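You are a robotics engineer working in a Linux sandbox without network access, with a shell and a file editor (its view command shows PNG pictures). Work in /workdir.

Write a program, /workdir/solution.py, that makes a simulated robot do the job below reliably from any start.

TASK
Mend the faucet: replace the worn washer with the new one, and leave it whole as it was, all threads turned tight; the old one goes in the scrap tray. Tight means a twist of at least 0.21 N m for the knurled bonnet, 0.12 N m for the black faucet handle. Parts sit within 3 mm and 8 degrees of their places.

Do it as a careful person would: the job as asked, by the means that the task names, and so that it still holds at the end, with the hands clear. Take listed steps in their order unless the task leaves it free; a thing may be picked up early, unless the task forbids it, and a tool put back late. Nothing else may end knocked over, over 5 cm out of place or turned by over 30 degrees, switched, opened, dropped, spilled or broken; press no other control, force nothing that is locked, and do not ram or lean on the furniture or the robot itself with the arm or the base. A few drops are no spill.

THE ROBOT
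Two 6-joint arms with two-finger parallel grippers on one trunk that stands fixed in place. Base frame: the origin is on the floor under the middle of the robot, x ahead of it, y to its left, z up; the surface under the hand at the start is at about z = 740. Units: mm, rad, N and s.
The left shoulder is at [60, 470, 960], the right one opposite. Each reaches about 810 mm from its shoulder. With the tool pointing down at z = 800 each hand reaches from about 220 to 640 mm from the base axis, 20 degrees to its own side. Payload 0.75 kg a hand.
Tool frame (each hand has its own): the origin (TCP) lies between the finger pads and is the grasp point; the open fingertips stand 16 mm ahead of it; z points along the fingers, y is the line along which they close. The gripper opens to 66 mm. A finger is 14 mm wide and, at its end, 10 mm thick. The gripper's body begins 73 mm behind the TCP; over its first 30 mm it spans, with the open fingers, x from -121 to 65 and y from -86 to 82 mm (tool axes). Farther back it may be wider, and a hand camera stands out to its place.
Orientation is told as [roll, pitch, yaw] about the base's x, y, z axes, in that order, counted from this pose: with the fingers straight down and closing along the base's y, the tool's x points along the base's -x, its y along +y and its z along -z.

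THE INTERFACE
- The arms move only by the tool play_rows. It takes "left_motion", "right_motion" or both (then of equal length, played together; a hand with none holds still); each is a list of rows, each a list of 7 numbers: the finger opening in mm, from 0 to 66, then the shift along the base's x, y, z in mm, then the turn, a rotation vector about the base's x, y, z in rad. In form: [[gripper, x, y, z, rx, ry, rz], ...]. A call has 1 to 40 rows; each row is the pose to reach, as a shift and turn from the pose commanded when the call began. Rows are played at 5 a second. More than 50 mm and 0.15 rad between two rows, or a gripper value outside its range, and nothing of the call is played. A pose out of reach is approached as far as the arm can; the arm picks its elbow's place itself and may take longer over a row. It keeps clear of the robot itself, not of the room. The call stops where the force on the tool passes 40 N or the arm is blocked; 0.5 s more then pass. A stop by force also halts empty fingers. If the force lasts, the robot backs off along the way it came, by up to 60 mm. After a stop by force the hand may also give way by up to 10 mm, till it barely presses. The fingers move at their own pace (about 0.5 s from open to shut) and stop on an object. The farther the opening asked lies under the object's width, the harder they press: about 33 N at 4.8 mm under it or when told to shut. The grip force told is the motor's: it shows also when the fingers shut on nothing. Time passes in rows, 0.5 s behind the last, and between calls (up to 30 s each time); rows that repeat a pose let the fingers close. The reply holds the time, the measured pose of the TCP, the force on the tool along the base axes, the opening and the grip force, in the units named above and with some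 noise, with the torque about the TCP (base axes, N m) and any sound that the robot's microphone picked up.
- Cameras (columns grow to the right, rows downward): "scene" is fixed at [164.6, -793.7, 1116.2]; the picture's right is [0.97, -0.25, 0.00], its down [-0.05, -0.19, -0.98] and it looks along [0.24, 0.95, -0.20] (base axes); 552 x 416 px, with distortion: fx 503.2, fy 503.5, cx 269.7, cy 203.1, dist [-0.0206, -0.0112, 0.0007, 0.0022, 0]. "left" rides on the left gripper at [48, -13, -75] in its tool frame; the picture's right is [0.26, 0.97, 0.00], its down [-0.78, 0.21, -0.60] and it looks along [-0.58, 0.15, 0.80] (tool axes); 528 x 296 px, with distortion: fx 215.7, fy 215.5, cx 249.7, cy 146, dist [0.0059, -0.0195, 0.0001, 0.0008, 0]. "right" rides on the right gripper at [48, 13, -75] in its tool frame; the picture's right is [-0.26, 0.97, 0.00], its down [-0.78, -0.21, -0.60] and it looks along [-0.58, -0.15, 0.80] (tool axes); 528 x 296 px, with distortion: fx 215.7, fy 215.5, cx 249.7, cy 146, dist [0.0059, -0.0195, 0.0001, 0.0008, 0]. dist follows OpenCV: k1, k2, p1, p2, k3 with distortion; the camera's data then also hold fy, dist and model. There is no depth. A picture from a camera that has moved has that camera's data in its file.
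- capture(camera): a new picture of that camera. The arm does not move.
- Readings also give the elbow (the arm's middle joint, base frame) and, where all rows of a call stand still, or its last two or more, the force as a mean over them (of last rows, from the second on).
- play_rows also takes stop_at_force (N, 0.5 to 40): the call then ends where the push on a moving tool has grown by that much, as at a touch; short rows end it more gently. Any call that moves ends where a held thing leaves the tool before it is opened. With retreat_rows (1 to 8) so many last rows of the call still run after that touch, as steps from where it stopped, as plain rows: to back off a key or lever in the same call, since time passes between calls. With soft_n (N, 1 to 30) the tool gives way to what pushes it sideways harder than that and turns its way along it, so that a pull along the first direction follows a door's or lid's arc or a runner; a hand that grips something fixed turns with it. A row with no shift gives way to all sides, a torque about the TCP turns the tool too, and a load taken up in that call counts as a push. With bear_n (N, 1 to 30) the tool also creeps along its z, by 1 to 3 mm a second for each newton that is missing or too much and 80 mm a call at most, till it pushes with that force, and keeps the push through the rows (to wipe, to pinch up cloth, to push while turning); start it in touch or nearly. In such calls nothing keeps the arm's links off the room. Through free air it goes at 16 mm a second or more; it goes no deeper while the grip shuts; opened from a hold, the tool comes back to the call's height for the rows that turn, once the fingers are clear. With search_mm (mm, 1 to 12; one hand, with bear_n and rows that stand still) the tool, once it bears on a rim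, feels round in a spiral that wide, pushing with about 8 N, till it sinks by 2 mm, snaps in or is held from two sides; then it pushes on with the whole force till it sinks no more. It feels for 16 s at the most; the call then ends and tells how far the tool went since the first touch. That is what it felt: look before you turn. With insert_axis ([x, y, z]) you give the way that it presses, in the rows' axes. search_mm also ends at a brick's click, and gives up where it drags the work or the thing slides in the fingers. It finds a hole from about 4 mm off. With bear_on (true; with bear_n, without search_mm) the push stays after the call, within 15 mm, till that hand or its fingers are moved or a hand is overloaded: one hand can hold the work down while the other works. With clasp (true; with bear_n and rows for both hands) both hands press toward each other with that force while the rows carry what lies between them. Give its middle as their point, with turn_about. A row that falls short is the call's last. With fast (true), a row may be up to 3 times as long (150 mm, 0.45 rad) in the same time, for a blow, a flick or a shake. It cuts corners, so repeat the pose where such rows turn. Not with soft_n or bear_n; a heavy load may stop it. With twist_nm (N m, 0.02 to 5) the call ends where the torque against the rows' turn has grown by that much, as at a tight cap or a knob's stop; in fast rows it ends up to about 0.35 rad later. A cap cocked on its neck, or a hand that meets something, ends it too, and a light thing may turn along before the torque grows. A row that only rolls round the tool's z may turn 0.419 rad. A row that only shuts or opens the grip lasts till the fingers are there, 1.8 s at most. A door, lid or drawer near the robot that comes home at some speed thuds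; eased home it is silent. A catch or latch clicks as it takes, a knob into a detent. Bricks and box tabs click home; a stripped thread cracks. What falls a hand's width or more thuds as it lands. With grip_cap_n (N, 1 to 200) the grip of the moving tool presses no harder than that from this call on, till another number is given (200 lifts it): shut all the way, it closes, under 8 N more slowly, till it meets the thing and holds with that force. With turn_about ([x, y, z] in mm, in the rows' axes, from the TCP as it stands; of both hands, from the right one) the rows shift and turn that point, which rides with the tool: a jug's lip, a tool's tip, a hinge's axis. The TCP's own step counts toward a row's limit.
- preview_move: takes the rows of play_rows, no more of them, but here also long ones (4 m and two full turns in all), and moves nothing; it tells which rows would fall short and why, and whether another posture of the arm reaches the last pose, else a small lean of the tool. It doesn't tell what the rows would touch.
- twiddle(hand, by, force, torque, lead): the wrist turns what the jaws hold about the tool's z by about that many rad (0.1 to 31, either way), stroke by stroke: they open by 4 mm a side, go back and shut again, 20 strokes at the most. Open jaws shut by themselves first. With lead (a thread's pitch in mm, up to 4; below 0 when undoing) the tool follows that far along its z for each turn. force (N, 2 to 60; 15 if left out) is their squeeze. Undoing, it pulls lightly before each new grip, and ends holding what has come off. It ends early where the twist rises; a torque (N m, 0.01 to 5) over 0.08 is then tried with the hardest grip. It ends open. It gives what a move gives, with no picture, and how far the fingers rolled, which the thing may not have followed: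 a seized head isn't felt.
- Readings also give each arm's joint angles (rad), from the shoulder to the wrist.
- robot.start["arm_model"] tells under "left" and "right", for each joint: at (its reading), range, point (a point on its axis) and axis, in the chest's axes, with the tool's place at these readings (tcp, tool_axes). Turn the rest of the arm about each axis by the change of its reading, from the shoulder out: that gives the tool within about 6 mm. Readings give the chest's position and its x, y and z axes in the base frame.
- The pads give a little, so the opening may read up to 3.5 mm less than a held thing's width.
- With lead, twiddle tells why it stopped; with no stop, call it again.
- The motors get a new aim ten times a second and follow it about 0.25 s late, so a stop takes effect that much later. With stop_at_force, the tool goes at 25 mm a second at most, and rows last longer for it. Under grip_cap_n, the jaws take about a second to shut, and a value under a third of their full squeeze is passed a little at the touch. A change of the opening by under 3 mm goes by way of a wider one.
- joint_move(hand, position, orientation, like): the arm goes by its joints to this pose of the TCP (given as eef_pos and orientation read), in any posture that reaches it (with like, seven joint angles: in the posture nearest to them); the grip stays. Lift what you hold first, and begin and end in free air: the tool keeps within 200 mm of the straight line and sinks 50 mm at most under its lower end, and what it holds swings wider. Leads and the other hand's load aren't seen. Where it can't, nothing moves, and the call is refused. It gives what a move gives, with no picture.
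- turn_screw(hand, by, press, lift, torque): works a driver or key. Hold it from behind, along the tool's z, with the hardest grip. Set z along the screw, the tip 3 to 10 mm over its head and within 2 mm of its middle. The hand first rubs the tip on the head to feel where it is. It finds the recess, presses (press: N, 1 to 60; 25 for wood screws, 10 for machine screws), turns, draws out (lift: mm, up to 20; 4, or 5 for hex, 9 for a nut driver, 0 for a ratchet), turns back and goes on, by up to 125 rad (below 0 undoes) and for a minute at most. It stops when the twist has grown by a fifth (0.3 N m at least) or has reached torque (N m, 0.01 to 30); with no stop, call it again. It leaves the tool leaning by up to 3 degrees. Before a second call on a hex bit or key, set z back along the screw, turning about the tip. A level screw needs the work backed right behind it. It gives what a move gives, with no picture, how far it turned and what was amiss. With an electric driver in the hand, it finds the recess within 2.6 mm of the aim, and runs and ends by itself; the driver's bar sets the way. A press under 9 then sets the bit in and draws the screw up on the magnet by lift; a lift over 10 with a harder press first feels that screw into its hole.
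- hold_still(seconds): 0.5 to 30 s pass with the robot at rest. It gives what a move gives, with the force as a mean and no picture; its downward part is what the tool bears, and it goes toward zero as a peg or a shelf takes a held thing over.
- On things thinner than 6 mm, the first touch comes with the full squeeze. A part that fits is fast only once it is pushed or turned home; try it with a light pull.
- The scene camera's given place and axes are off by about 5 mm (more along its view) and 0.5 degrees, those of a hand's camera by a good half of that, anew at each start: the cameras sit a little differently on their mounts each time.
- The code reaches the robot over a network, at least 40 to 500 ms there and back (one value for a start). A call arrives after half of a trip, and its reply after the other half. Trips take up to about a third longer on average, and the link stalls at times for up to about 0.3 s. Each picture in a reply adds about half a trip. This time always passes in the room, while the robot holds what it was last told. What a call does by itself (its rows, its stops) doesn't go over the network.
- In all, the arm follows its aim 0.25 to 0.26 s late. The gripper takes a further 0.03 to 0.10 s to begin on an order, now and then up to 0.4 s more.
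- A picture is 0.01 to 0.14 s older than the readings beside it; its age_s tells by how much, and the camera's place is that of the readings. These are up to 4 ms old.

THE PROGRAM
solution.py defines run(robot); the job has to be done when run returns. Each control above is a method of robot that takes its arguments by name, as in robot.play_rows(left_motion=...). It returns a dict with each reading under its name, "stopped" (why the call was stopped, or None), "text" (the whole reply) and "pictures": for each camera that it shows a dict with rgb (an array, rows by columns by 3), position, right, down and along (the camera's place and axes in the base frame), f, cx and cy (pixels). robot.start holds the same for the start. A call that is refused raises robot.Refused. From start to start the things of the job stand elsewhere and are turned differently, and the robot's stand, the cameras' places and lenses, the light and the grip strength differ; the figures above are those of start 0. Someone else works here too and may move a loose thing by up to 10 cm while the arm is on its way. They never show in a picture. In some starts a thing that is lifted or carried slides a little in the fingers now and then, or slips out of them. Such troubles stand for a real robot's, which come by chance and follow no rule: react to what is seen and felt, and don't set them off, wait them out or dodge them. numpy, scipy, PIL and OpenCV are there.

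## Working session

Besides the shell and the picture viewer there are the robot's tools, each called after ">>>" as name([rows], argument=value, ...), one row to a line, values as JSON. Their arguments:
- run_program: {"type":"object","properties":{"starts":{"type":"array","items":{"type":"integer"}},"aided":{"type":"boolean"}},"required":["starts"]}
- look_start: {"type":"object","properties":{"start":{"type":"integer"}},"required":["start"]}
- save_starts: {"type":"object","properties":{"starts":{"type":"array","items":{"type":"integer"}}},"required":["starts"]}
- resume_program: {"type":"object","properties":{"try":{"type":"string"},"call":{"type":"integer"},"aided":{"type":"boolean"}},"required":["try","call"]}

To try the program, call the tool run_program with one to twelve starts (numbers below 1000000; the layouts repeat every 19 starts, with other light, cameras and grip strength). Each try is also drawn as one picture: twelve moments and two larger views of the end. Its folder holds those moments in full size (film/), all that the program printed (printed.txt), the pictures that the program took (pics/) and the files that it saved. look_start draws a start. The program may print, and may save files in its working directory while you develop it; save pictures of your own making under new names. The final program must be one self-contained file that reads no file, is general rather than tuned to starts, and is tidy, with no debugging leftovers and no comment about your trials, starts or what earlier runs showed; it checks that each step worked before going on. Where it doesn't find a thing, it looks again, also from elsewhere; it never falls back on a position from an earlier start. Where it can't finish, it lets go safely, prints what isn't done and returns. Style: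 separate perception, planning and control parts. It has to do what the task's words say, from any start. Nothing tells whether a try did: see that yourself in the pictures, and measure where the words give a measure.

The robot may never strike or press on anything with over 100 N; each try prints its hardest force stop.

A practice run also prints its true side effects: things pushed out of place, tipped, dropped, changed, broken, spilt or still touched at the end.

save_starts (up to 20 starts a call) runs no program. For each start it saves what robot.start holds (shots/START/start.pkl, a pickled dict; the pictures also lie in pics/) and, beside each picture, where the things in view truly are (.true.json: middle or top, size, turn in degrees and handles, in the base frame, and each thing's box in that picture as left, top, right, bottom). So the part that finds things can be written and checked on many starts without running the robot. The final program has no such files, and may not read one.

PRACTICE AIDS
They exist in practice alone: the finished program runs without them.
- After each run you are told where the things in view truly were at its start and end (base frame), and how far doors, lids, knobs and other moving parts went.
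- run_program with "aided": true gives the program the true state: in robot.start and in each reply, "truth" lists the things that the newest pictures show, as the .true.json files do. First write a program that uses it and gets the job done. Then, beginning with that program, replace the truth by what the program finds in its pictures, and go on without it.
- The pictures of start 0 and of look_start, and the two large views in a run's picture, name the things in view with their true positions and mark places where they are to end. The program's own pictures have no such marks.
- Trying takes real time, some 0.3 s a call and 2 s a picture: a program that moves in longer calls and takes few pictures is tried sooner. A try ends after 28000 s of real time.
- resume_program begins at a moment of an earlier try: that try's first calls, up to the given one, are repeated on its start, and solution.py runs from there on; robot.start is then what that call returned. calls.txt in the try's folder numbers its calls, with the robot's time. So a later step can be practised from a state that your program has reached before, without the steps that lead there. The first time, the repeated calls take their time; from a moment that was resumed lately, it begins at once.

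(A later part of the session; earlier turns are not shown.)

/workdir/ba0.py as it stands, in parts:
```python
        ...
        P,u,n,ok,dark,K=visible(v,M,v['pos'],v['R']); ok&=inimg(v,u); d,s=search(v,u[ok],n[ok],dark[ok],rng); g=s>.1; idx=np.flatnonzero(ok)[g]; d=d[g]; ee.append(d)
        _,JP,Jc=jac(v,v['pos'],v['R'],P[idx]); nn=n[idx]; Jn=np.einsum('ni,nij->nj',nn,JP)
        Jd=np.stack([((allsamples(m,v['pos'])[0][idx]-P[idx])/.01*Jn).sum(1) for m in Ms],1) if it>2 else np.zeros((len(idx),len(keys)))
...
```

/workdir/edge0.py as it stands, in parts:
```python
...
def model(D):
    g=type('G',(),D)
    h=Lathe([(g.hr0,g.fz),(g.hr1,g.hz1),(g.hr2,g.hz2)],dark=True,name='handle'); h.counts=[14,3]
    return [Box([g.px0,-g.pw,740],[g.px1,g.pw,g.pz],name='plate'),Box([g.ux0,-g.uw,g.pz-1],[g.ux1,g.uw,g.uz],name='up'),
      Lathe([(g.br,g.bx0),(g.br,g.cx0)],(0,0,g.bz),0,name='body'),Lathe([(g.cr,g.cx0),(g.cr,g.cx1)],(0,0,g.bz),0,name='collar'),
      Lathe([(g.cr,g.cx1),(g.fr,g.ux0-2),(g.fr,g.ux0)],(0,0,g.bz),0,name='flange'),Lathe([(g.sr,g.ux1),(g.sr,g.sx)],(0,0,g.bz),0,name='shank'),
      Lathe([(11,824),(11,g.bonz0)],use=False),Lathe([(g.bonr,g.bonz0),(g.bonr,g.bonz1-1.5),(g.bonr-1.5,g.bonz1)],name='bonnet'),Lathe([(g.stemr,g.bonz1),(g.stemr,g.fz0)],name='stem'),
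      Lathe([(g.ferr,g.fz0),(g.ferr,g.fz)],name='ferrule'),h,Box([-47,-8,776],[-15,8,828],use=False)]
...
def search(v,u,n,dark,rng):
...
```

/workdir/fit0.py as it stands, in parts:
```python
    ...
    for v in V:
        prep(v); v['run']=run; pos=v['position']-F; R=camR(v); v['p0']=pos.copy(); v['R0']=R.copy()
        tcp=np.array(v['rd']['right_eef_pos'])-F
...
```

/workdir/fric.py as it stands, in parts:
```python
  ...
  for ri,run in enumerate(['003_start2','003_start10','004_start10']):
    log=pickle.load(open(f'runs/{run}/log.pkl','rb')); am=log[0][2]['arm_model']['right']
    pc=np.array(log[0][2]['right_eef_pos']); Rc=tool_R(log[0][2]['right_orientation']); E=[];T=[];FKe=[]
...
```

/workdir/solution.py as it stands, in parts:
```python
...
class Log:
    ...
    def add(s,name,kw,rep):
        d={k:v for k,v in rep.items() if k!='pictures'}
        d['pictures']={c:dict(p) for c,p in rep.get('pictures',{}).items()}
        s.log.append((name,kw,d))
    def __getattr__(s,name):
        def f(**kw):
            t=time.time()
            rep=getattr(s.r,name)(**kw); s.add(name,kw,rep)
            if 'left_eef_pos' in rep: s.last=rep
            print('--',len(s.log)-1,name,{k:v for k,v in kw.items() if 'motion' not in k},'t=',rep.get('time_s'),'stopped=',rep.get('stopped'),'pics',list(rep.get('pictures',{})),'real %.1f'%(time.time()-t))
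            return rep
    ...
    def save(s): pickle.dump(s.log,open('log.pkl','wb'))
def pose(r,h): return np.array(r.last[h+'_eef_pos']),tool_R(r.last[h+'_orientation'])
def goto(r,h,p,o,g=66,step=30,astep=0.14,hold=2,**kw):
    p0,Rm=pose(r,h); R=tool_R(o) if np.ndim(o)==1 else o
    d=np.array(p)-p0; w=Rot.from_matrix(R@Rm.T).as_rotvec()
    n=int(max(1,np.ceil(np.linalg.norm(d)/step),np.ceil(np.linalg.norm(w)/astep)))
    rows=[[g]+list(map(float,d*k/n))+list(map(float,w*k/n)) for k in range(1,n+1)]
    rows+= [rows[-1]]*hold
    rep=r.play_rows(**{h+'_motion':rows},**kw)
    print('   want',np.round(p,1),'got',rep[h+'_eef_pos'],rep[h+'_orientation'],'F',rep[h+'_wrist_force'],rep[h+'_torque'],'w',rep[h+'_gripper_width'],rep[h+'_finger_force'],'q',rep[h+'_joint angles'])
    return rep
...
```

```bash
cd /workdir; mkdir -p src
cat > src/10_geometry.py <<'EOF'
"""Mend a beer faucet: take off handle and bonnet, change the washer, screw all tight again.

The arms' readings are several degrees off and their joints stick, so the program first
calibrates a hand against the faucet's known shape, then does every grasp and insertion
from fresh pictures, with a servo that learns each joint's dead band.

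Parts of the file: geometry, shapes, perception, control, planning, the job.
Units: mm, rad, N and s, in the base frame unless something else is said.
"""
import cv2
import numpy as np
from scipy.spatial import ConvexHull

# =====================================================================================
# Geometry
# =====================================================================================

X, Y, Z = np.eye(3)
TOOL_DOWN = np.diag([-1.0, 1.0, -1.0])  # the tool's axes at roll = pitch = yaw = 0


class Trouble(Exception):
    """A step has not worked."""


def unit(vector):
    return vector / (np.linalg.norm(vector, axis=-1, keepdims=True) + 1e-12)


def length(vector):
    return float(np.linalg.norm(vector))


def turn(vector):
    """The rotation matrix of a rotation vector."""
    return cv2.Rodrigues(np.asarray(vector, float))[0]


def turn_vector(matrix):
    """The rotation vector of a rotation matrix."""
    sine = 0.5 * np.array([matrix[2, 1] - matrix[1, 2], matrix[0, 2] - matrix[2, 0], matrix[1, 0] - matrix[0, 1]])
    angle = np.arctan2(length(sine), 0.5 * (np.trace(matrix) - 1))
    return unit(sine) * angle if angle < 3 else cv2.Rodrigues(matrix)[0].ravel()


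def wrap(angle):
    return (angle + np.pi) % (2 * np.pi) - np.pi


class Pose:
    """A place p and the axes R (as columns) of one frame in another."""

    def __init__(self, p=(0, 0, 0), R=np.eye(3)):
        self.p = np.array(p, float)
        self.R = np.array(R, float)

    def __matmul__(self, other):
        return Pose(self.p + self.R @ other.p, self.R @ other.R)

    def inverse(self):
        return Pose(-self.R.T @ self.p, self.R.T)

    def out(self, points):
        """Points of this frame, told in the outer one."""
        return np.asarray(points, float) @ self.R.T + self.p

    def into(self, points):
        """Points of the outer frame, told in this one."""
        return (np.asarray(points, float) - self.p) @ self.R

    def shifted(self, shift):
        return Pose(self.p + shift, self.R)

    def nudged(self, step):
        """Shifted by step[:3] and turned about its own origin by step[3:], in the outer axes."""
        return Pose(self.p + step[:3], turn(step[3:]) @ self.R)

    def step_to(self, other):
        return np.r_[other.p - self.p, turn_vector(other.R @ self.R.T)]

    @property
    def tilt(self):
        """The angle between its z and the outer z."""
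        return float(np.arccos(np.clip(self.R[2, 2], -1, 1)))

    @property
    def yaw(self):
        return float(np.arctan2(self.R[1, 0], self.R[0, 0]))


def upright(place, yaw=0.0):
    return Pose(place, turn(yaw * Z))


def tool_pose(place, yaw=0.0, lean=0.0):
    """The tool pointing down, its camera looking toward yaw; lean swings the fingers that way too."""
    return Pose(place, turn(yaw * Z) @ turn(-lean * Y) @ TOOL_DOWN)


class Arm:
    """An arm's chain of six joints, with the errors of its readings as far as they are known."""

    JOINTS = [0, 1, 3, 4, 5, 6]  # the readings hold a seventh joint that does not move
    OFFSET_SPREAD = [0.015, 0.015, 0.02, 0.05, 0.05, 0.06]
    MOUNT_SPREAD = [3.0, 3.0, 3.0, 0.006, 0.006, 0.006]

    def __init__(self, model, chest, camera):
        self.points = chest.out(np.array(model["point"])[self.JOINTS])
        self.axes = unit(np.array(model["axis"])[self.JOINTS] @ chest.R.T)
        self.home = np.array(model["at"])[self.JOINTS]
        self.limits = np.array(model["range"])[self.JOINTS]
        self.tool = chest @ Pose(model["tcp"], nearest_rotation(np.array(model["tool_axes"]).T))
        self.shoulder, elbow, wrist = self.points[[1, 2, 4]]
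        self.upper, self.fore = length(elbow - self.shoulder), length(wrist - elbow)
        self.wrist = self.tool.into(wrist)
        self.told_mount = self.tool.inverse() @ camera
        self.errors = np.zeros(12)  # six joint offsets, then the camera's shift and turn on the tool
        self.spread = np.r_[self.OFFSET_SPREAD, self.MOUNT_SPREAD]

    @property
    def mount(self):
        return self.told_mount.nudged(self.errors[6:])

    def chain(self, angles):
        """The tool's pose at these joint angles, and its shift and turn per radian of each joint."""
        R, shift = np.eye(3), np.zeros(3)
        axes, points = np.empty((6, 3)), np.empty((6, 3))
        for k, (axis, point, angle) in enumerate(zip(self.axes, self.points, angles - self.home)):
            axes[k], points[k] = R @ axis, R @ point + shift
            R = R @ turn(axis * angle)
            shift = points[k] - R @ point
        tool = Pose(shift, R) @ self.tool
        return tool, np.c_[np.cross(axes, tool.p - points), axes].T

    def solve(self, pose, seed):
        """The joint angles next to seed at which the chain ends in pose; None if there are none."""
        angles = np.array(seed, float)
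        for _ in range(40):
            tool, rates = self.chain(angles)
            miss = tool.step_to(pose)
            if length(miss[:3]) < 0.01 and length(miss[3:]) < 1e-4:
                return angles
            step = np.linalg.solve(rates, miss)
            angles += step * min(1.0, 0.3 / np.abs(step).max())
        return None

    def true_pose(self, angles):
        return self.chain(angles + self.errors[:6])[0]

    def stretch(self, pose):
        """How far the wrist is from the shoulder with the tool at pose, less the most that it can be."""
        return length(pose.out(self.wrist) - self.shoulder) - self.upper - self.fore

    def angles_for(self, pose, seed=None):
        """The readings at which the tool truly is at pose, elbow up; None where it does not reach."""
        if self.stretch(pose) > -1.0:
            return None
        angles = self.solve(pose, self.seed(pose) if seed is None else seed + self.errors[:6])
        if angles is None:
            return None
        angles -= self.errors[:6]
        inside = np.all((angles > self.limits[:, 0] + 0.05) & (angles < self.limits[:, 1] - 0.05))
        return angles if inside and angles[4] > 0.2 else None

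    def bearing(self, place):
        """The direction from the shoulder to a place, seen from above."""
        return float(np.arctan2(*(place - self.shoulder)[1::-1]))

    def seed(self, pose):
        """Rough joint angles for a pose: the home posture, swung round to it."""
        swing = wrap(self.bearing(pose.out(self.wrist)) - self.bearing(self.points[4]))
        roll = wrap(Pose(R=pose.R @ TOOL_DOWN).yaw - Pose(R=self.tool.R @ TOOL_DOWN).yaw - swing)
        angles = self.home + [swing * np.sign(self.axes[0, 2]), 0, 0, 0, -0.4, roll * np.sign(self.axes[5, 2])]
        angles[5] = wrap(angles[5])
        return angles


def nearest_rotation(matrix):
    left, _, right = np.linalg.svd(matrix)
    return left @ right


EOF
cat > src/20_shapes.py <<'EOF'
# =====================================================================================
# Shapes
# =====================================================================================
# A solid can hide points from an eye and give its outline as points, tangents and outward
# directions. Its "look" tells how the outline shows: DARK or BRIGHT against what lies
# behind it, EITHER, or None where the solid only hides other things.

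DARK, BRIGHT, EITHER = 1, -1, 0
SKIN = 0.3  # a solid hides only what lies this far behind its surface


def spaced(start, end, step):
    count = max(1, int(round(length(end - start) / step)))
    return start + ((np.arange(count) + 0.5) / count)[:, None] * (end - start)


def gathered(pieces):
    """Join (points, tangents, outward) pieces, in which a single direction stands for all points."""
    if not pieces:
        return np.zeros((3, 0, 3))
    return [np.concatenate([np.broadcast_to(piece[k], piece[0].shape) for piece in pieces]) for k in range(3)]


class Hull:
    """The convex hull of some corners."""

    def __init__(self, corners, look=None):
        self.corners, self.look = np.array(corners, float), look
        hull = ConvexHull(self.corners)
        self.planes = hull.equations
        self.edges = [(*np.sort(np.delete(hull.simplices[face], k)), face, other)
                      for face, others in enumerate(hull.neighbors)
                      for k, other in enumerate(others)
                      if face < other and self.planes[face, :3] @ self.planes[other, :3] < 0.9999]
        self.edges.sort()

    def hides(self, eye, points):
        start = self.planes[:, :3] @ eye + self.planes[:, 3] + SKIN
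        rate = (points - eye) @ self.planes[:, :3].T + 1e-12
        cross = -start / rate
        return np.where(rate < 0, cross, 0).max(1, initial=0) < np.where(rate > 0, cross, 1).min(1, initial=1)

    def outline(self, eye, step):
        facing = self.planes[:, :3] @ eye + self.planes[:, 3] > 0
        return gathered([(spaced(self.corners[a], self.corners[b], step), unit(self.corners[b] - self.corners[a]),
                          self.planes[face, :3] + self.planes[other, :3])
                         for a, b, face, other in self.edges if facing[face] != facing[other]])

    def surface(self, step):
        return np.concatenate([self.corners] + [spaced(self.corners[a], self.corners[b], step)
                                                for a, b, _, _ in self.edges])


def box(low, high, look=None):
    return Hull([(x, y, z) for x in (low[0], high[0]) for y in (low[1], high[1]) for z in (low[2], high[2])], look)


class Lathe:
    """A convex turned shape: (radius, height) pairs along the z of a frame.

    The outline of an end that is joined to another solid is left out.
    """

    def __init__(self, profile, look=None, frame=Pose(), joined=()):
        self.profile, self.look, self.frame, self.joined = np.array(profile, float), look, frame, joined
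        slopes = np.diff(self.profile, axis=0)
        self.normals = unit(np.r_[[(0, -1)], np.c_[slopes[:, 1], -slopes[:, 0]], [(0, 1)]])

    def hides(self, eye, points):
        eye = self.frame.into(eye)
        ray = self.frame.into(points) - eye + 1e-9
        hidden = np.zeros(len(ray), bool)
        bottom, top = self.profile[0, 1] + SKIN, self.profile[-1, 1] - SKIN
        for (r0, h0), (r1, h1) in zip(self.profile[:-1], self.profile[1:]):
            ends = np.clip((np.array([[max(h0, bottom)], [min(h1, top)]]) - eye[2]) / ray[:, 2], 0, 1)
            near, far = ends.min(0), ends.max(0)
            flare = (r1 - r0) / (h1 - h0)
            radius = r0 - SKIN + flare * (eye[2] - h0)
            a = ray[:, 0] ** 2 + ray[:, 1] ** 2 - (flare * ray[:, 2]) ** 2 + 1e-12
            b = ray[:, :2] @ eye[:2] - radius * flare * ray[:, 2]
            along = np.array([near, far, np.clip(-b / a, near, far)])
            hidden |= (far > near) & ((a * along ** 2 + 2 * b * along).min(0) + eye[:2] @ eye[:2] < radius ** 2)
        return hidden

    def outline(self, eye, step):
        eye = self.frame.into(eye)
        bearing, pieces = np.arctan2(eye[1], eye[0]), []
        for k, (radius, height) in enumerate(self.profile):
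            if k in self.joined:
                continue
            radial = circle(radius, step)
            points = radius * radial + height * Z
            below, above = [normal[0] * radial + normal[1] * Z for normal in self.normals[k:k + 2]]
            edge = (((eye - points) * below).sum(1) > 0) != (((eye - points) * above).sum(1) > 0)
            pieces.append((points[edge], np.cross(Z, radial[edge]), (below + above)[edge]))
        for (r0, h0), (r1, h1), normal in zip(self.profile[:-1], self.profile[1:], self.normals[1:]):
            cosine = (r0 - (eye[2] - h0) * normal[1] / normal[0]) / (length(eye[:2]) + 1e-9)
            for side in (-1, 1) if abs(cosine) < 1 else ():
                radial = turn((bearing + side * np.arccos(cosine)) * Z)[:, 0]
                start, end = r0 * radial + h0 * Z, r1 * radial + h1 * Z
                pieces.append((spaced(start, end, step), unit(end - start), normal[0] * radial + normal[1] * Z))
        points, tangents, outward = gathered(pieces)
        return self.frame.out(points), tangents @ self.frame.R.T, outward @ self.frame.R.T

    def surface(self, step):
        rings = np.concatenate([self.profile] + [spaced(a, b, step) for a, b in zip(self.profile, self.profile[1:])])
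        return self.frame.out(np.concatenate([radius * circle(radius, step) + height * Z for radius, height in rings]))


def circle(radius, step):
    angles = np.linspace(0, 2 * np.pi, max(8, int(2 * np.pi * radius / step)), endpoint=False)
    return np.c_[np.cos(angles), np.sin(angles), np.zeros_like(angles)]


class Rim:
    """A circle on a level face, such as a hole's mouth; look is that of its inside."""

    def __init__(self, radius, middle, look, facing=1):
        self.radius, self.middle, self.look, self.facing = radius, np.array(middle, float), look, facing

    def hides(self, eye, points):
        return np.zeros(len(points), bool)

    def outline(self, eye, step):
        radial = circle(self.radius, step)
        seen = (eye[2] - self.middle[2]) * self.facing > 0
        return gathered([(self.middle + self.radius * radial, np.cross(Z, radial), radial)] if seen else [])

    def surface(self, step):
        return np.zeros((0, 3))


EOF
cat > src/25_parts.py <<'EOF'
D = dict(px0=0, px1=100, pw=50, pz=4, ux0=59, ux1=70, uw=30, uz=119, bz=85, br=12, cr=16, cx0=35.6, cx1=47.6, fr=24.1,
         sr=10.8, sx=106.5, bonr=15, stemr=4, ferr=11.3, fz=18.5, hr0=10.4, hr1=14, hz1=65, hr2=10.2, hz2=74, bx0=-15,
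         scx0=10, scx1=90, scy=40, scr=4, scz=5, hole=6, bonz=20, bonz0=104, hz0=140, neck=11,
         tx0=-1.2, tx1=8.0, tz=13.0, ix0=-6.5, ix1=18.5, ox1=17.5, oy=10.0)


def build(D):
    g = type("G", (), D)
    along_x = Pose((0, 0, g.bz), turn(np.pi / 2 * Y))
    stand = [box((g.px0, -g.pw, 0), (g.px1, g.pw, g.pz), DARK), box((g.ux0, -g.uw, g.pz - 1), (g.ux1, g.uw, g.uz), DARK),
             *[Rim(g.scr, (x, y, g.scz), BRIGHT) for x in (g.scx0, g.scx1) for y in (-g.scy, g.scy)],
             Lathe([(g.br, g.bx0), (g.br, g.cx0)], EITHER, along_x, joined=(0, 1)),
             Lathe([(g.cr, g.cx0), (g.cr, g.cx1)], EITHER, along_x, joined=(1,)),
             Lathe([(g.cr - 1, g.cx1), (g.fr, g.ux0 - 2), (g.fr, g.ux0)], EITHER, along_x, joined=(0,)),
             Lathe([(g.sr, g.ux1), (g.sr, g.sx)], EITHER, along_x, joined=(0,)),
             Hull([(x, y, z) for y in (-7, 7) for x, z in [(-47, 40), (-33, 36), (-36, 78), (-15, 90), (-15, 72)]]),
             Lathe([(g.neck, g.bz), (g.neck, g.bonz0 + 1)]),
             Lathe([(g.stemr, g.bonz0), (g.stemr, g.hz0 + 10)], EITHER, joined=(0,))]
    at = Pose((0, 0, g.bonz0))
    bonnet = [Lathe([(g.bonr, 0), (g.bonr, g.bonz - 1.5), (g.bonr - 1.5, g.bonz)], EITHER, at),
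              Rim(g.hole, (0, 0, g.bonz0 + g.bonz), EITHER)]
    at = Pose((0, 0, g.hz0))
    handle = [Lathe([(g.ferr, 0), (g.ferr, g.fz)], EITHER, at),
              Lathe([(g.hr0, g.fz), (g.hr1, g.hz1), (g.hr2, g.hz2)], DARK, at)]

    def finger(side):
        tip = [(g.tx0, 0, g.tz), (g.tx1, 0, g.tz)]
        waist = [(g.ix0, 0, -20), (g.ix1, 0, -20), (g.ox1, g.oy, -20), (-3, 8, -20)]
        root = [(-13, 0, -55), (30, 0, -50), (26, 18, -48), (-8, 18, -55)]
        drum = [(x, y, z) for y in (0, 50) for x, z in [(30, -50), (35, -55), (38, -63), (-15, -72), (30, -72), (-13, -55)]]
        flip = [1, side, 1]
        return [Hull(np.array(tip + waist) * flip, DARK), Hull(np.array(waist + root) * flip), Hull(np.array(drum) * flip)]

    return stand, bonnet, handle, {1: finger(1), -1: finger(-1)}


STAND, BONNET_ON, HANDLE_ON, FINGERS = build(D)
TABLE_Z = 740.0

EOF
cat > src/30_vision.py <<'EOF'
# =====================================================================================
# Perception: fitting shapes to pictures
# =====================================================================================

SAMPLE_PX = 3.0  # spacing of the outline points in a picture
EDGE_NOISE_PX = 0.9
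RANDOM = np.random.default_rng(0)


class Body:
    """A thing at rest, in the room or (held) in the tool's frame, with its pose and how well that is known."""

    def __init__(self, solids, pose, spread=(0, 0, 0, 0, 0, 0), held=False):
        self.solids, self.guess, self.held = solids, pose, held
        self.spread = np.maximum(np.array(spread, float), 1e-6)
        self.errors = np.zeros(6)

    @property
    def pose(self):
        return self.guess.nudged(self.errors)


def picture_pose(picture):
    axes = np.array([picture["right"], picture["down"], picture["along"]], float).T
    return Pose(picture["position"], nearest_rotation(axes))


class Shot:
    """A picture and the bodies that it may show; errors is the camera's own slack in it."""

    HAND_SLACK = [0.3, 0.3, 0.3, 0.0015, 0.0015, 0.0015]
    FIXED_SLACK = [5.0, 5.0, 5.0, 0.009, 0.009, 0.009]

    def __init__(self, picture, bodies, arm=None, angles=None, opening=None):
        self.rgb = np.asarray(picture["rgb"], np.float32) / 255
        self.smooth = cv2.GaussianBlur(self.rgb, (0, 0), 0.7)
        self.size = np.array(self.rgb.shape[1::-1])
        self.focus = np.array([picture["f"], picture.get("fy", picture["f"])])
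        self.middle = np.array([picture["cx"], picture["cy"]])
        self.distortion = np.array(picture.get("dist", np.zeros(5)), float)
        self.told = picture_pose(picture)
        self.arm, self.angles = arm, angles
        self.fingers = [Body(FINGERS[side], Pose(side * opening / 2 * Y), held=True) for side in (-1, 1)] if arm else []
        self.bodies = list(bodies) + self.fingers
        self.errors, self.spread = np.zeros(6), np.array(self.HAND_SLACK if arm else self.FIXED_SLACK)
        self.matches = {}

    @property
    def camera(self):
        if self.arm is None:
            return self.told.nudged(self.errors)
        return (self.arm.true_pose(self.angles) @ self.arm.mount).nudged(self.errors)

    def relation(self, body):
        """A body's pose in the camera's frame."""
        return (self.arm.mount if body.held else self.camera).inverse() @ body.pose

    def pixels(self, points):
        """Where points of the camera's frame show; those far out of view land far outside the picture."""
        flat = points[..., :2] / np.maximum(points[..., 2:], 1e-3)
        x, y = np.clip(flat[..., 0], -1.6, 1.6), np.clip(flat[..., 1], -1.6, 1.6)
        k1, k2, p1, p2, k3 = self.distortion
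        square = np.minimum(x * x + y * y, 2.6)
        bulge = square * (k1 + square * (k2 + square * k3))
        flat = flat + np.stack([x * bulge + 2 * p1 * x * y + p2 * (square + 2 * x * x),
                                y * bulge + 2 * p2 * x * y + p1 * (square + 2 * y * y)], -1)
        return flat * self.focus + self.middle

    def inside(self, pixels, margin=2):
        return np.all((pixels >= margin) & (pixels <= self.size - 1 - margin), -1)

    def hidden(self, points, bodies=None, dark_only=False):
        """Which points of the camera's frame lie behind one of the bodies."""
        hidden = np.zeros(len(points), bool)
        for body in self.bodies if bodies is None else bodies:
            relation = self.relation(body)
            eye, local = relation.into(np.zeros(3)), relation.into(points)
            for solid in body.solids:
                if not dark_only or solid.look == DARK or body in self.fingers:
                    hidden |= solid.hides(eye, local)
        return hidden

    def outline(self, body, among=None):
        """The visible outline of a body: points in its frame, outward normals in the picture, and looks."""
        relation = self.relation(body)
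        eye = relation.into(np.zeros(3))
        shown = [solid for solid in body.solids if solid.look is not None]
        pieces = [solid.outline(eye, SAMPLE_PX * length(eye - solid.middle) / self.focus[0]) for solid in shown]
        points, tangents, outward = gathered(pieces)
        looks = np.concatenate([np.full(len(piece[0]), solid.look) for piece, solid in zip(pieces, shown)])
        seen, tangents, outward = relation.out(points), tangents @ relation.R.T, outward @ relation.R.T
        across = unit(np.cross(seen, tangents))
        across *= np.sign((across * outward).sum(1, keepdims=True))
        along = self.pixels(seen + 0.1 * tangents) - self.pixels(seen)
        normals = unit(along[:, ::-1] * [1, -1])
        normals *= np.sign(((self.pixels(seen + 0.1 * across) - self.pixels(seen)) * normals).sum(1, keepdims=True))
        beside = across * 2.0 * seen[:, 2:] / self.focus[0]
        others = [other for other in (self.bodies if among is None else among) if other is not body]
        good = (seen[:, 2] > 5) & ~self.hidden(seen, [body] + others)
        good &= ~self.hidden(0.98 * (seen + beside), others) & ~self.hidden(0.98 * (seen - beside), others)
        good &= (looks != DARK) | ~self.hidden(5 * (seen + beside), [body] + others, dark_only=True)
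        return points[good], normals[good], looks[good]

    def match(self, body, reach):
        """Seek the picture's edge within reach pixels of each outline point."""
        points, normals, looks = self.outline(body)
        pixels = self.pixels(self.relation(body).out(points))
        keep = self.inside(pixels, 3)
        points, normals, looks, pixels = points[keep], normals[keep], looks[keep], pixels[keep]
        if not len(points):
            self.matches[body] = Matches(points, pixels, normals, np.zeros(0))
            return
        steps = np.arange(-reach - 1, reach + 1.01, 0.5)
        line = pixels[:, None] + steps[:, None] * normals[:, None]
        tangents = normals[:, None, ::-1] * [1, -1]
        profile = sum(sample(self.smooth, line + shift * tangents) for shift in (-1, 0, 1)) / 3
        slope, steps = profile[:, 2:] - profile[:, :-2], steps[1:-1]
        strength = np.where(looks[:, None] == EITHER, np.linalg.norm(slope, axis=2),
                            looks[:, None] * slope.sum(2) / np.sqrt(3))
        contrast = strength / (profile[:, 1:-1].mean(2) + 0.04)
        peak = (strength[:, 1:-1] >= strength[:, :-2]) & (strength[:, 1:-1] > strength[:, 2:])
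        merit = peak * np.minimum(contrast[:, 1:-1], 0.6) * np.exp(-0.5 * (steps[1:-1] / (0.8 * reach)) ** 2)
        rows, best = np.arange(len(points)), merit.argmax(1) + 1
        before, at, after = (strength[rows, best + k] for k in (-1, 0, 1))
        offset = steps[best] + 0.25 * np.clip((before - after) / np.minimum(before - 2 * at + after, -1e-9), -2, 2)
        weights = np.clip((contrast[rows, best] - 0.04) / 0.15, 0, 1) * (merit.max(1) > 0)
        self.matches[body] = Matches(points, pixels + offset[:, None] * normals, normals, weights)

    def rates(self, body, points):
        """Where a body's points show, and how they move in the picture with each estimate's errors."""
        camera = self.arm.mount if body.held else self.camera
        places = body.pose.out(points)
        seen = camera.into(places)
        pixels = self.pixels(seen)
        per_mm = np.stack([self.pixels(seen + 0.01 * axis) - pixels for axis in camera.R], -1) / 0.01

        def about(pivot):
            return np.concatenate([per_mm, np.cross((places - pivot)[:, None], per_mm)], -1)

        rates, by_camera = {body: about(body.pose.p)}, -about(camera.p)
        if body.held:
            rates[self.arm] = np.concatenate([np.zeros_like(by_camera), by_camera], -1)
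            return pixels, rates
        rates[self] = by_camera
        if self.arm:
            tool, by_joint = self.arm.chain(self.angles + self.arm.errors[:6])
            rates[self.arm] = np.concatenate([-about(tool.p) @ by_joint, by_camera @ np.kron(np.eye(2), tool.R)], -1)
        return pixels, rates

    def misses(self, body):
        matches = self.matches[body]
        return ((self.pixels(self.relation(body).out(matches.points)) - matches.pixels) * matches.normals).sum(1)

    def support(self, body):
        """How many of a body's outline points lie on an edge, and how many there are."""
        weights = self.matches[body].weights
        return float((weights * (np.abs(self.misses(body)) < 1.0)).sum()), len(weights)

    def finger_mask(self, margin=3):
        mask = np.zeros(self.size[::-1], np.uint8)
        for finger in self.fingers:
            for solid in finger.solids:
                corners = self.relation(finger).out(solid.surface(5.0))
                pixels = np.clip(self.pixels(corners[corners[:, 2] > 2]), -4000, 4000)
                cv2.fillConvexPoly(mask, cv2.convexHull(pixels.round().astype(np.int32)), 1)
        return cv2.dilate(mask, np.ones((2 * margin + 1,) * 2, np.uint8)) > 0

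    def gradients(self, blur):
        """The picture's relative brightness gradient, capped in strength and blank on the fingers."""
        level = cv2.GaussianBlur(np.log(self.smooth.mean(2) + 0.04), (0, 0), blur)
        field = np.stack(np.gradient(level)[::-1], -1)
        cap = 0.2 / blur
        field /= np.maximum(np.linalg.norm(field, axis=-1, keepdims=True), cap)
        return field * ~self.finger_mask()[..., None]


class Matches:
    def __init__(self, points, pixels, normals, weights):
        self.points, self.pixels, self.normals, self.weights = points, pixels, normals, weights


def sample(image, pixels):
    """The image's values at a two-dimensional array of pixel places."""
    pixels = np.asarray(pixels, np.float32)
    return np.concatenate([cv2.remap(image, part[..., 0], part[..., 1], cv2.INTER_LINEAR)
                           for part in np.array_split(pixels, len(pixels) // 30000 + 1)])


def edge_scores(field, pixels, normals, looks):
    """How well each trial's outline points (trials x points x 2) lie on fitting edges, from -1 to 1."""
    across = (sample(field, pixels) * normals).sum(-1)
    return np.where(looks == EITHER, 0.6 * (np.abs(across) - 0.2), looks * across).mean(-1)


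class Fit:
    """A least-squares estimate of bodies' poses, and perhaps of an arm's errors, from the edges in shots."""

    def __init__(self, free):
        self.free, self.shots, self.sought = list(free), [], {}

    def slices(self):
        ends = np.cumsum([len(item.errors) for item in self.free + self.shots])
        return {item: slice(end - len(item.errors), end) for item, end in zip(self.free + self.shots, ends)}, ends[-1]

    def jacobian(self, shot, body, points):
        slices, count = self.slices()
        pixels, rates = shot.rates(body, points)
        jacobian = np.zeros((len(points), 2, count))
        for item in rates.keys() & slices.keys():
            jacobian[:, :, slices[item]] = rates[item]
        return pixels, jacobian

    def equations(self, tolerance):
        items = self.free + self.shots
        stiffness = np.concatenate([item.spread for item in items]) ** -2.0
        matrix, pull = np.diag(stiffness), -stiffness * np.concatenate([item.errors for item in items])
        for shot in self.shots:
            for body, matches in shot.matches.items():
                if body in self.sought[shot] and len(matches.points):
                    pixels, jacobian = self.jacobian(shot, body, matches.points)
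                    misses = ((pixels - matches.pixels) * matches.normals).sum(1)
                    rows = np.einsum("ni,nij->nj", matches.normals, jacobian)
                    weights = matches.weights / (1 + (misses / tolerance) ** 2) / EDGE_NOISE_PX ** 2
                    matrix += rows.T @ (rows * weights[:, None])
                    pull -= rows.T @ (misses * weights)
        return matrix, pull

    def apply(self, step):
        for item, part in self.slices()[0].items():
            item.errors = item.errors + step[part]

    def refine(self, shots, reaches=(4, 3, 2, 2)):
        for reach in reaches:
            for shot in shots:
                for body in self.sought[shot]:
                    shot.match(body, reach)
            for _ in range(2):
                self.apply(np.linalg.solve(*self.equations(0.3 * reach)))

    def snap(self, shot, body, trials=20000):
        """Jump to the likely estimate under which a body's outline lies best on a shot's edges."""
        among = [other for other in shot.bodies if other not in shot.fingers]
        points, normals, looks = (part[::2] for part in shot.outline(body, among))
        pixels, jacobian = self.jacobian(shot, body, points)
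        keep = shot.inside(pixels, -40)
        if keep.sum() < 6:
            return
        pixels, jacobian, normals, looks = pixels[keep], jacobian[keep], normals[keep], looks[keep]
        root = np.linalg.cholesky(np.linalg.inv(self.equations(1.0)[0]))
        left, sizes, right = np.linalg.svd((jacobian @ root).reshape(-1, len(root)), full_matrices=False)
        modes = (left[:, :6] * sizes[:6]).T.astype(np.float32)
        spreads = sizes[:6] / np.sqrt(len(pixels))
        if spreads[0] < 1.0:
            return

        def scores(draws, blur):
            trial = pixels.astype(np.float32) + (draws.astype(np.float32) @ modes).reshape(len(draws), -1, 2)
            return edge_scores(shot.gradients(blur), trial, normals, looks) - 0.002 * (draws ** 2).sum(1)

        draws = 1.4 * RANDOM.standard_normal((int(min(trials, 300 * spreads[0] * spreads[1] + 300)), 6))
        for blur, jitter in ((2.5, 2.0), (1.6, 1.2), (1.2, 0.6)):
            draws = np.repeat(draws[np.argsort(-scores(draws, blur))[:40]], 60, axis=0)
            draws += RANDOM.standard_normal(draws.shape) * np.minimum(jitter / (spreads + 1e-9), 0.5)
        self.apply(root @ right[:6].T @ draws[scores(draws, 1.2).argmax()])

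    def add(self, shot, bodies, snap=True):
        """Take in a shot, in which these bodies are sought; the first one leads the search."""
        self.shots.append(shot)
        self.sought[shot] = list(bodies)
        for body in bodies:
            shot.matches.pop(body, None)
        if snap:
            self.snap(shot, bodies[0])
        self.refine([shot])

    def support(self, body):
        """The share of a body's outline that lies on edges, over all shots."""
        counts = np.array([shot.support(body) for shot in self.shots if body in self.sought[shot]]).sum(0)
        return counts[0] / max(counts[1], 10)

    def doubt(self, item):
        """The standard deviations of an item's errors."""
        return np.sqrt(np.diag(np.linalg.inv(self.equations(1.0)[0])))[self.slices()[0][item]]


EOF
python3 - <<'EOF'
import re
s=open('/workdir/src/20_shapes.py').read()
s=s.replace("""        hull = ConvexHull(self.corners)
""","""        self.middle = self.corners.mean(0)
        hull = ConvexHull(self.corners)
""")
s=s.replace("""        slopes = np.diff(self.profile, axis=0)
""","""        self.middle = frame.out(self.profile[:, 1].mean() * Z)
        slopes = np.diff(self.profile, axis=0)
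""")
open('/workdir/src/20_shapes.py','w').write(s)
EOF
cat > build.py <<'EOF'
import sys,glob
src=''.join(open(f).read() for f in sorted(glob.glob('/workdir/src/*.py')))
open('/workdir/lib.py','w').write(src)
for extra in sys.argv[1:]: src+='\n\n'+open(extra).read()
open('/workdir/solution.py','w').write(src)
EOF
python3 build.py
cat > off.py <<'EOF'
import pickle, json, numpy as np, cv2, time, os
from PIL import Image
import lib
from lib import *
np.set_printoptions(linewidth=200,suppress=True,precision=2)
def rd_pose(d,h):
    r,p,y=d[h+'_orientation']; return Pose(d[h+'_eef_pos'],turn(y*Z)@turn(p*Y)@turn(r*X)@TOOL_DOWN)
def mk_arm(s,h): return Arm(s['arm_model'][h],Pose(s['chest position'],np.array(s['chest axes']).T),picture_pose(s['pictures'][h]))
def load(run): return pickle.load(open(f'runs/{run}/log.pkl','rb'))
def shots_of(log,h,arm,bodies=()):
    out=[];last=None
    for i,(n,kw,d) in enumerate(log):
        if 'left_eef_pos' in d: last=d
        if h in d['pictures']:
            q=arm.solve(rd_pose(last,h),np.array(last[h+'_joint angles'])[Arm.JOINTS])
            s=Shot(d['pictures'][h],bodies,arm,q,last[h+'_gripper_width']); s.i=i; s.truth={t['name']:t for t in d.get('truth') or []}; s.opening=last[h+'_gripper_width']; s.pic=d['pictures'][h]; out.append(s)
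    return out
def draw(shot,bodies=None,sc=2,crop=None,label=None,gamma=.7):
    im=cv2.resize((255*shot.rgb**gamma).astype(np.uint8),None,fx=sc,fy=sc,interpolation=cv2.INTER_CUBIC)
    for b in (shot.bodies if bodies is None else bodies):
        if not any(s.look is not None for s in b.solids): continue
        P,n,l=shot.outline(b); u=shot.pixels(shot.relation(b).out(P))
        for p in u[shot.inside(u)]: cv2.circle(im,tuple(int(x) for x in ((p+.5)*sc-.5).round()),1,(0,255,0),-1)
    if crop: im=np.ascontiguousarray(im[crop[1]*sc:crop[3]*sc,crop[0]*sc:crop[2]*sc])
    cv2.putText(im,str(label if label is not None else getattr(shot,'i','')),(3,14),0,.5,(255,255,0))
    return im
def sheet(ims,cols=3,out='v/m.png'):
    h=max(i.shape[0] for i in ims); w=max(i.shape[1] for i in ims); W=np.zeros((h*((len(ims)+cols-1)//cols),w*cols,3),np.uint8)
    for k,i in enumerate(ims): W[h*(k//cols):h*(k//cols)+i.shape[0],w*(k%cols):w*(k%cols)+i.shape[1]]=i
    Image.fromarray(W).save(out)
EOF
cat > t1.py <<'EOF'
from off import *
fits=[]
for run,F in (('003_start2',(410,-50)),('003_start10',(440,-70))):
    log=load(run); arm=mk_arm(log[0][2],'right')
    faucet=Body(STAND+BONNET_ON+HANDLE_ON,upright((*F,740)),(15,15,2,0,0,.1))
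    S=shots_of(log,'right',arm,[faucet])[1:40]
    fit=Fit([arm,faucet]); t=time.time()
    for k,s in enumerate(S):
        fit.add(s,[faucet]+s.fingers)
        if k<5 or k%6==0: print(s.i,np.round(s.support(faucet)),np.round(s.support(s.fingers[0])),faucet.pose.p,np.degrees(arm.errors[:6]),arm.errors[6:9],round(time.time()-t,1))
    fit.refine(S,(2,2)); print(faucet.pose.p,np.degrees(faucet.pose.yaw),np.degrees(arm.errors[:6]),arm.errors[6:9],np.degrees(arm.errors[9:]),fit.support(faucet))
    print('slack',np.std([s.errors for s in S],0)*[1,1,1,57,57,57])
    fits.append((fit,faucet,arm,S))
pickle.dump(fits,open('fits.pkl','wb'))
sheet([draw(s,sc=2,crop=(140,0,400,296)) for s in S[1:40:7]],3)
EOF
OMP_NUM_THREADS=1 python3 t1.py
```

```text
3 [151. 186.] [35. 59.] [381.92 -62.81 739.75] [-0.38  0.33  0.09  0.58  2.73 -0.17] [ 0.3  -1.13 -5.31] 1.0
5 [179. 233.] [34. 59.] [381.89 -64.16 739.93] [-0.32  0.42  0.05  0.83  3.02  1.2 ] [ 0.94 -1.5  -5.88] 1.3
7 [162. 210.] [39. 59.] [386.74 -59.52 739.35] [-0.35  1.45 -1.    0.37  3.15 -0.98] [ 1.4  -1.89 -5.78] 1.7
9 [152. 249.] [39. 59.] [387.79 -60.84 739.44] [-0.29  1.23 -0.69 -0.01  2.91 -0.84] [ 1.03 -1.9  -5.74] 2.0
11 [195. 306.] [31. 59.] [391.35 -60.61 739.8 ] [-0.21  0.88 -0.38 -0.33  2.21 -0.82] [ 0.38 -1.43 -4.86] 2.3
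15 [225. 315.] [36. 61.] [395.33 -62.47 739.66] [-0.08  0.46 -0.35 -0.98  2.1  -0.76] [-1.63 -3.47 -0.89] 3.1
27 [123. 206.] [42. 63.] [396.63 -62.31 739.82] [-0.07  0.55 -0.66 -1.17  2.25 -1.98] [-2.97 -3.6   0.57] 6.5
39 [346. 438.] [42. 63.] [396.93 -62.34 739.85] [-0.05  0.62 -0.62 -1.19  2.17 -1.66] [-2.94 -3.73  0.53] 11.3
51 [319. 456.] [40. 51.] [396.27 -63.6  741.1 ] [-0.05  0.16 -0.02 -1.29  1.96 -2.03] [-2.92 -3.78  0.54] 18.1
63 [293. 375.] [47. 63.] [396.61 -63.16 741.19] [-0.05  0.22 -0.1  -1.3   1.95 -2.04] [-2.88 -3.77  0.53] 27.2
75 [173. 212.] [16. 32.] [396.63 -63.14 741.38] [-0.05  0.2  -0.05 -1.3   1.93 -2.09] [-2.87 -3.73  0.51] 39.3
[396.83 -62.99 741.36] -0.2084697843422403 [-0.05  0.25 -0.11 -1.31  1.95 -2.11] [-2.85 -3.75  0.45] [-0.32 -0.26  0.28] 0.7525441431071545
slack [0.22 0.28 0.23 0.06 0.08 0.03]
3 [158. 203.] [48. 59.] [445.9  -74.72 739.81] [ 0.32 -0.22 -0.17 -1.33  0.93 -1.72] [ 2.27  0.5  -4.32] 0.7
5 [180. 234.] [49. 59.] [446.11 -74.93 739.99] [ 0.34 -0.16 -0.15 -1.16  1.09 -1.1 ] [ 2.94 -0.05 -4.14] 1.0
7 [162. 218.] [54. 59.] [451.65 -68.31 739.36] [ 0.25  0.81 -1.32 -1.4   1.08 -4.59] [ 3.42 -0.01 -3.92] 1.3
9 [178. 244.] [49. 59.] [455.16 -68.12 739.29] [ 0.31  0.41 -0.54 -2.1   0.12 -5.4 ] [ 2.9   0.15 -4.14] 1.5
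11 [190. 258.] [44. 59.] [457.46 -67.31 739.45] [ 0.34  0.14 -0.05 -2.46 -0.76 -5.72] [ 2.17  0.63 -4.33] 1.9
15 [194. 277.] [46. 59.] [458.51 -65.71 739.72] [ 0.33  0.    0.05 -2.45 -1.26 -6.06] [ 1.65  1.16 -4.42] 2.6
27 [164. 252.] [45. 59.] [458.77 -65.5  739.67] [ 0.34  0.21 -0.12 -2.45 -1.35 -5.67] [ 1.59  1.31 -4.53] 5.5
39 [320. 419.] [33. 59.] [458.68 -66.16 740.55] [ 0.35 -0.02  0.32 -2.5  -1.55 -5.58] [ 1.6   1.15 -4.49] 10.1
51 [291. 446.] [35. 45.] [459.18 -65.16 739.86] [ 0.34  0.27  0.01 -2.44 -1.58 -5.5 ] [ 1.72  1.19 -4.58] 17.1
63 [260. 340.] [38. 55.] [459.44 -64.79 740.17] [ 0.34  0.3  -0.05 -2.44 -1.6  -5.52] [ 1.74  1.3  -4.56] 26.1
75 [127. 147.] [4. 6.] [459.41 -64.85 740.55] [ 0.34  0.24  0.01 -2.44 -1.6  -5.51] [ 1.76  1.27 -4.6 ] 38.4
[459.51 -64.74 740.6 ] -0.24540597905353395 [ 0.34  0.27 -0.02 -2.44 -1.6  -5.51] [ 1.77  1.3  -4.58] [-0.28 -0.44  0.37] 0.7538392223399523
slack [0.23 0.28 0.23 0.07 0.08 0.04]
```

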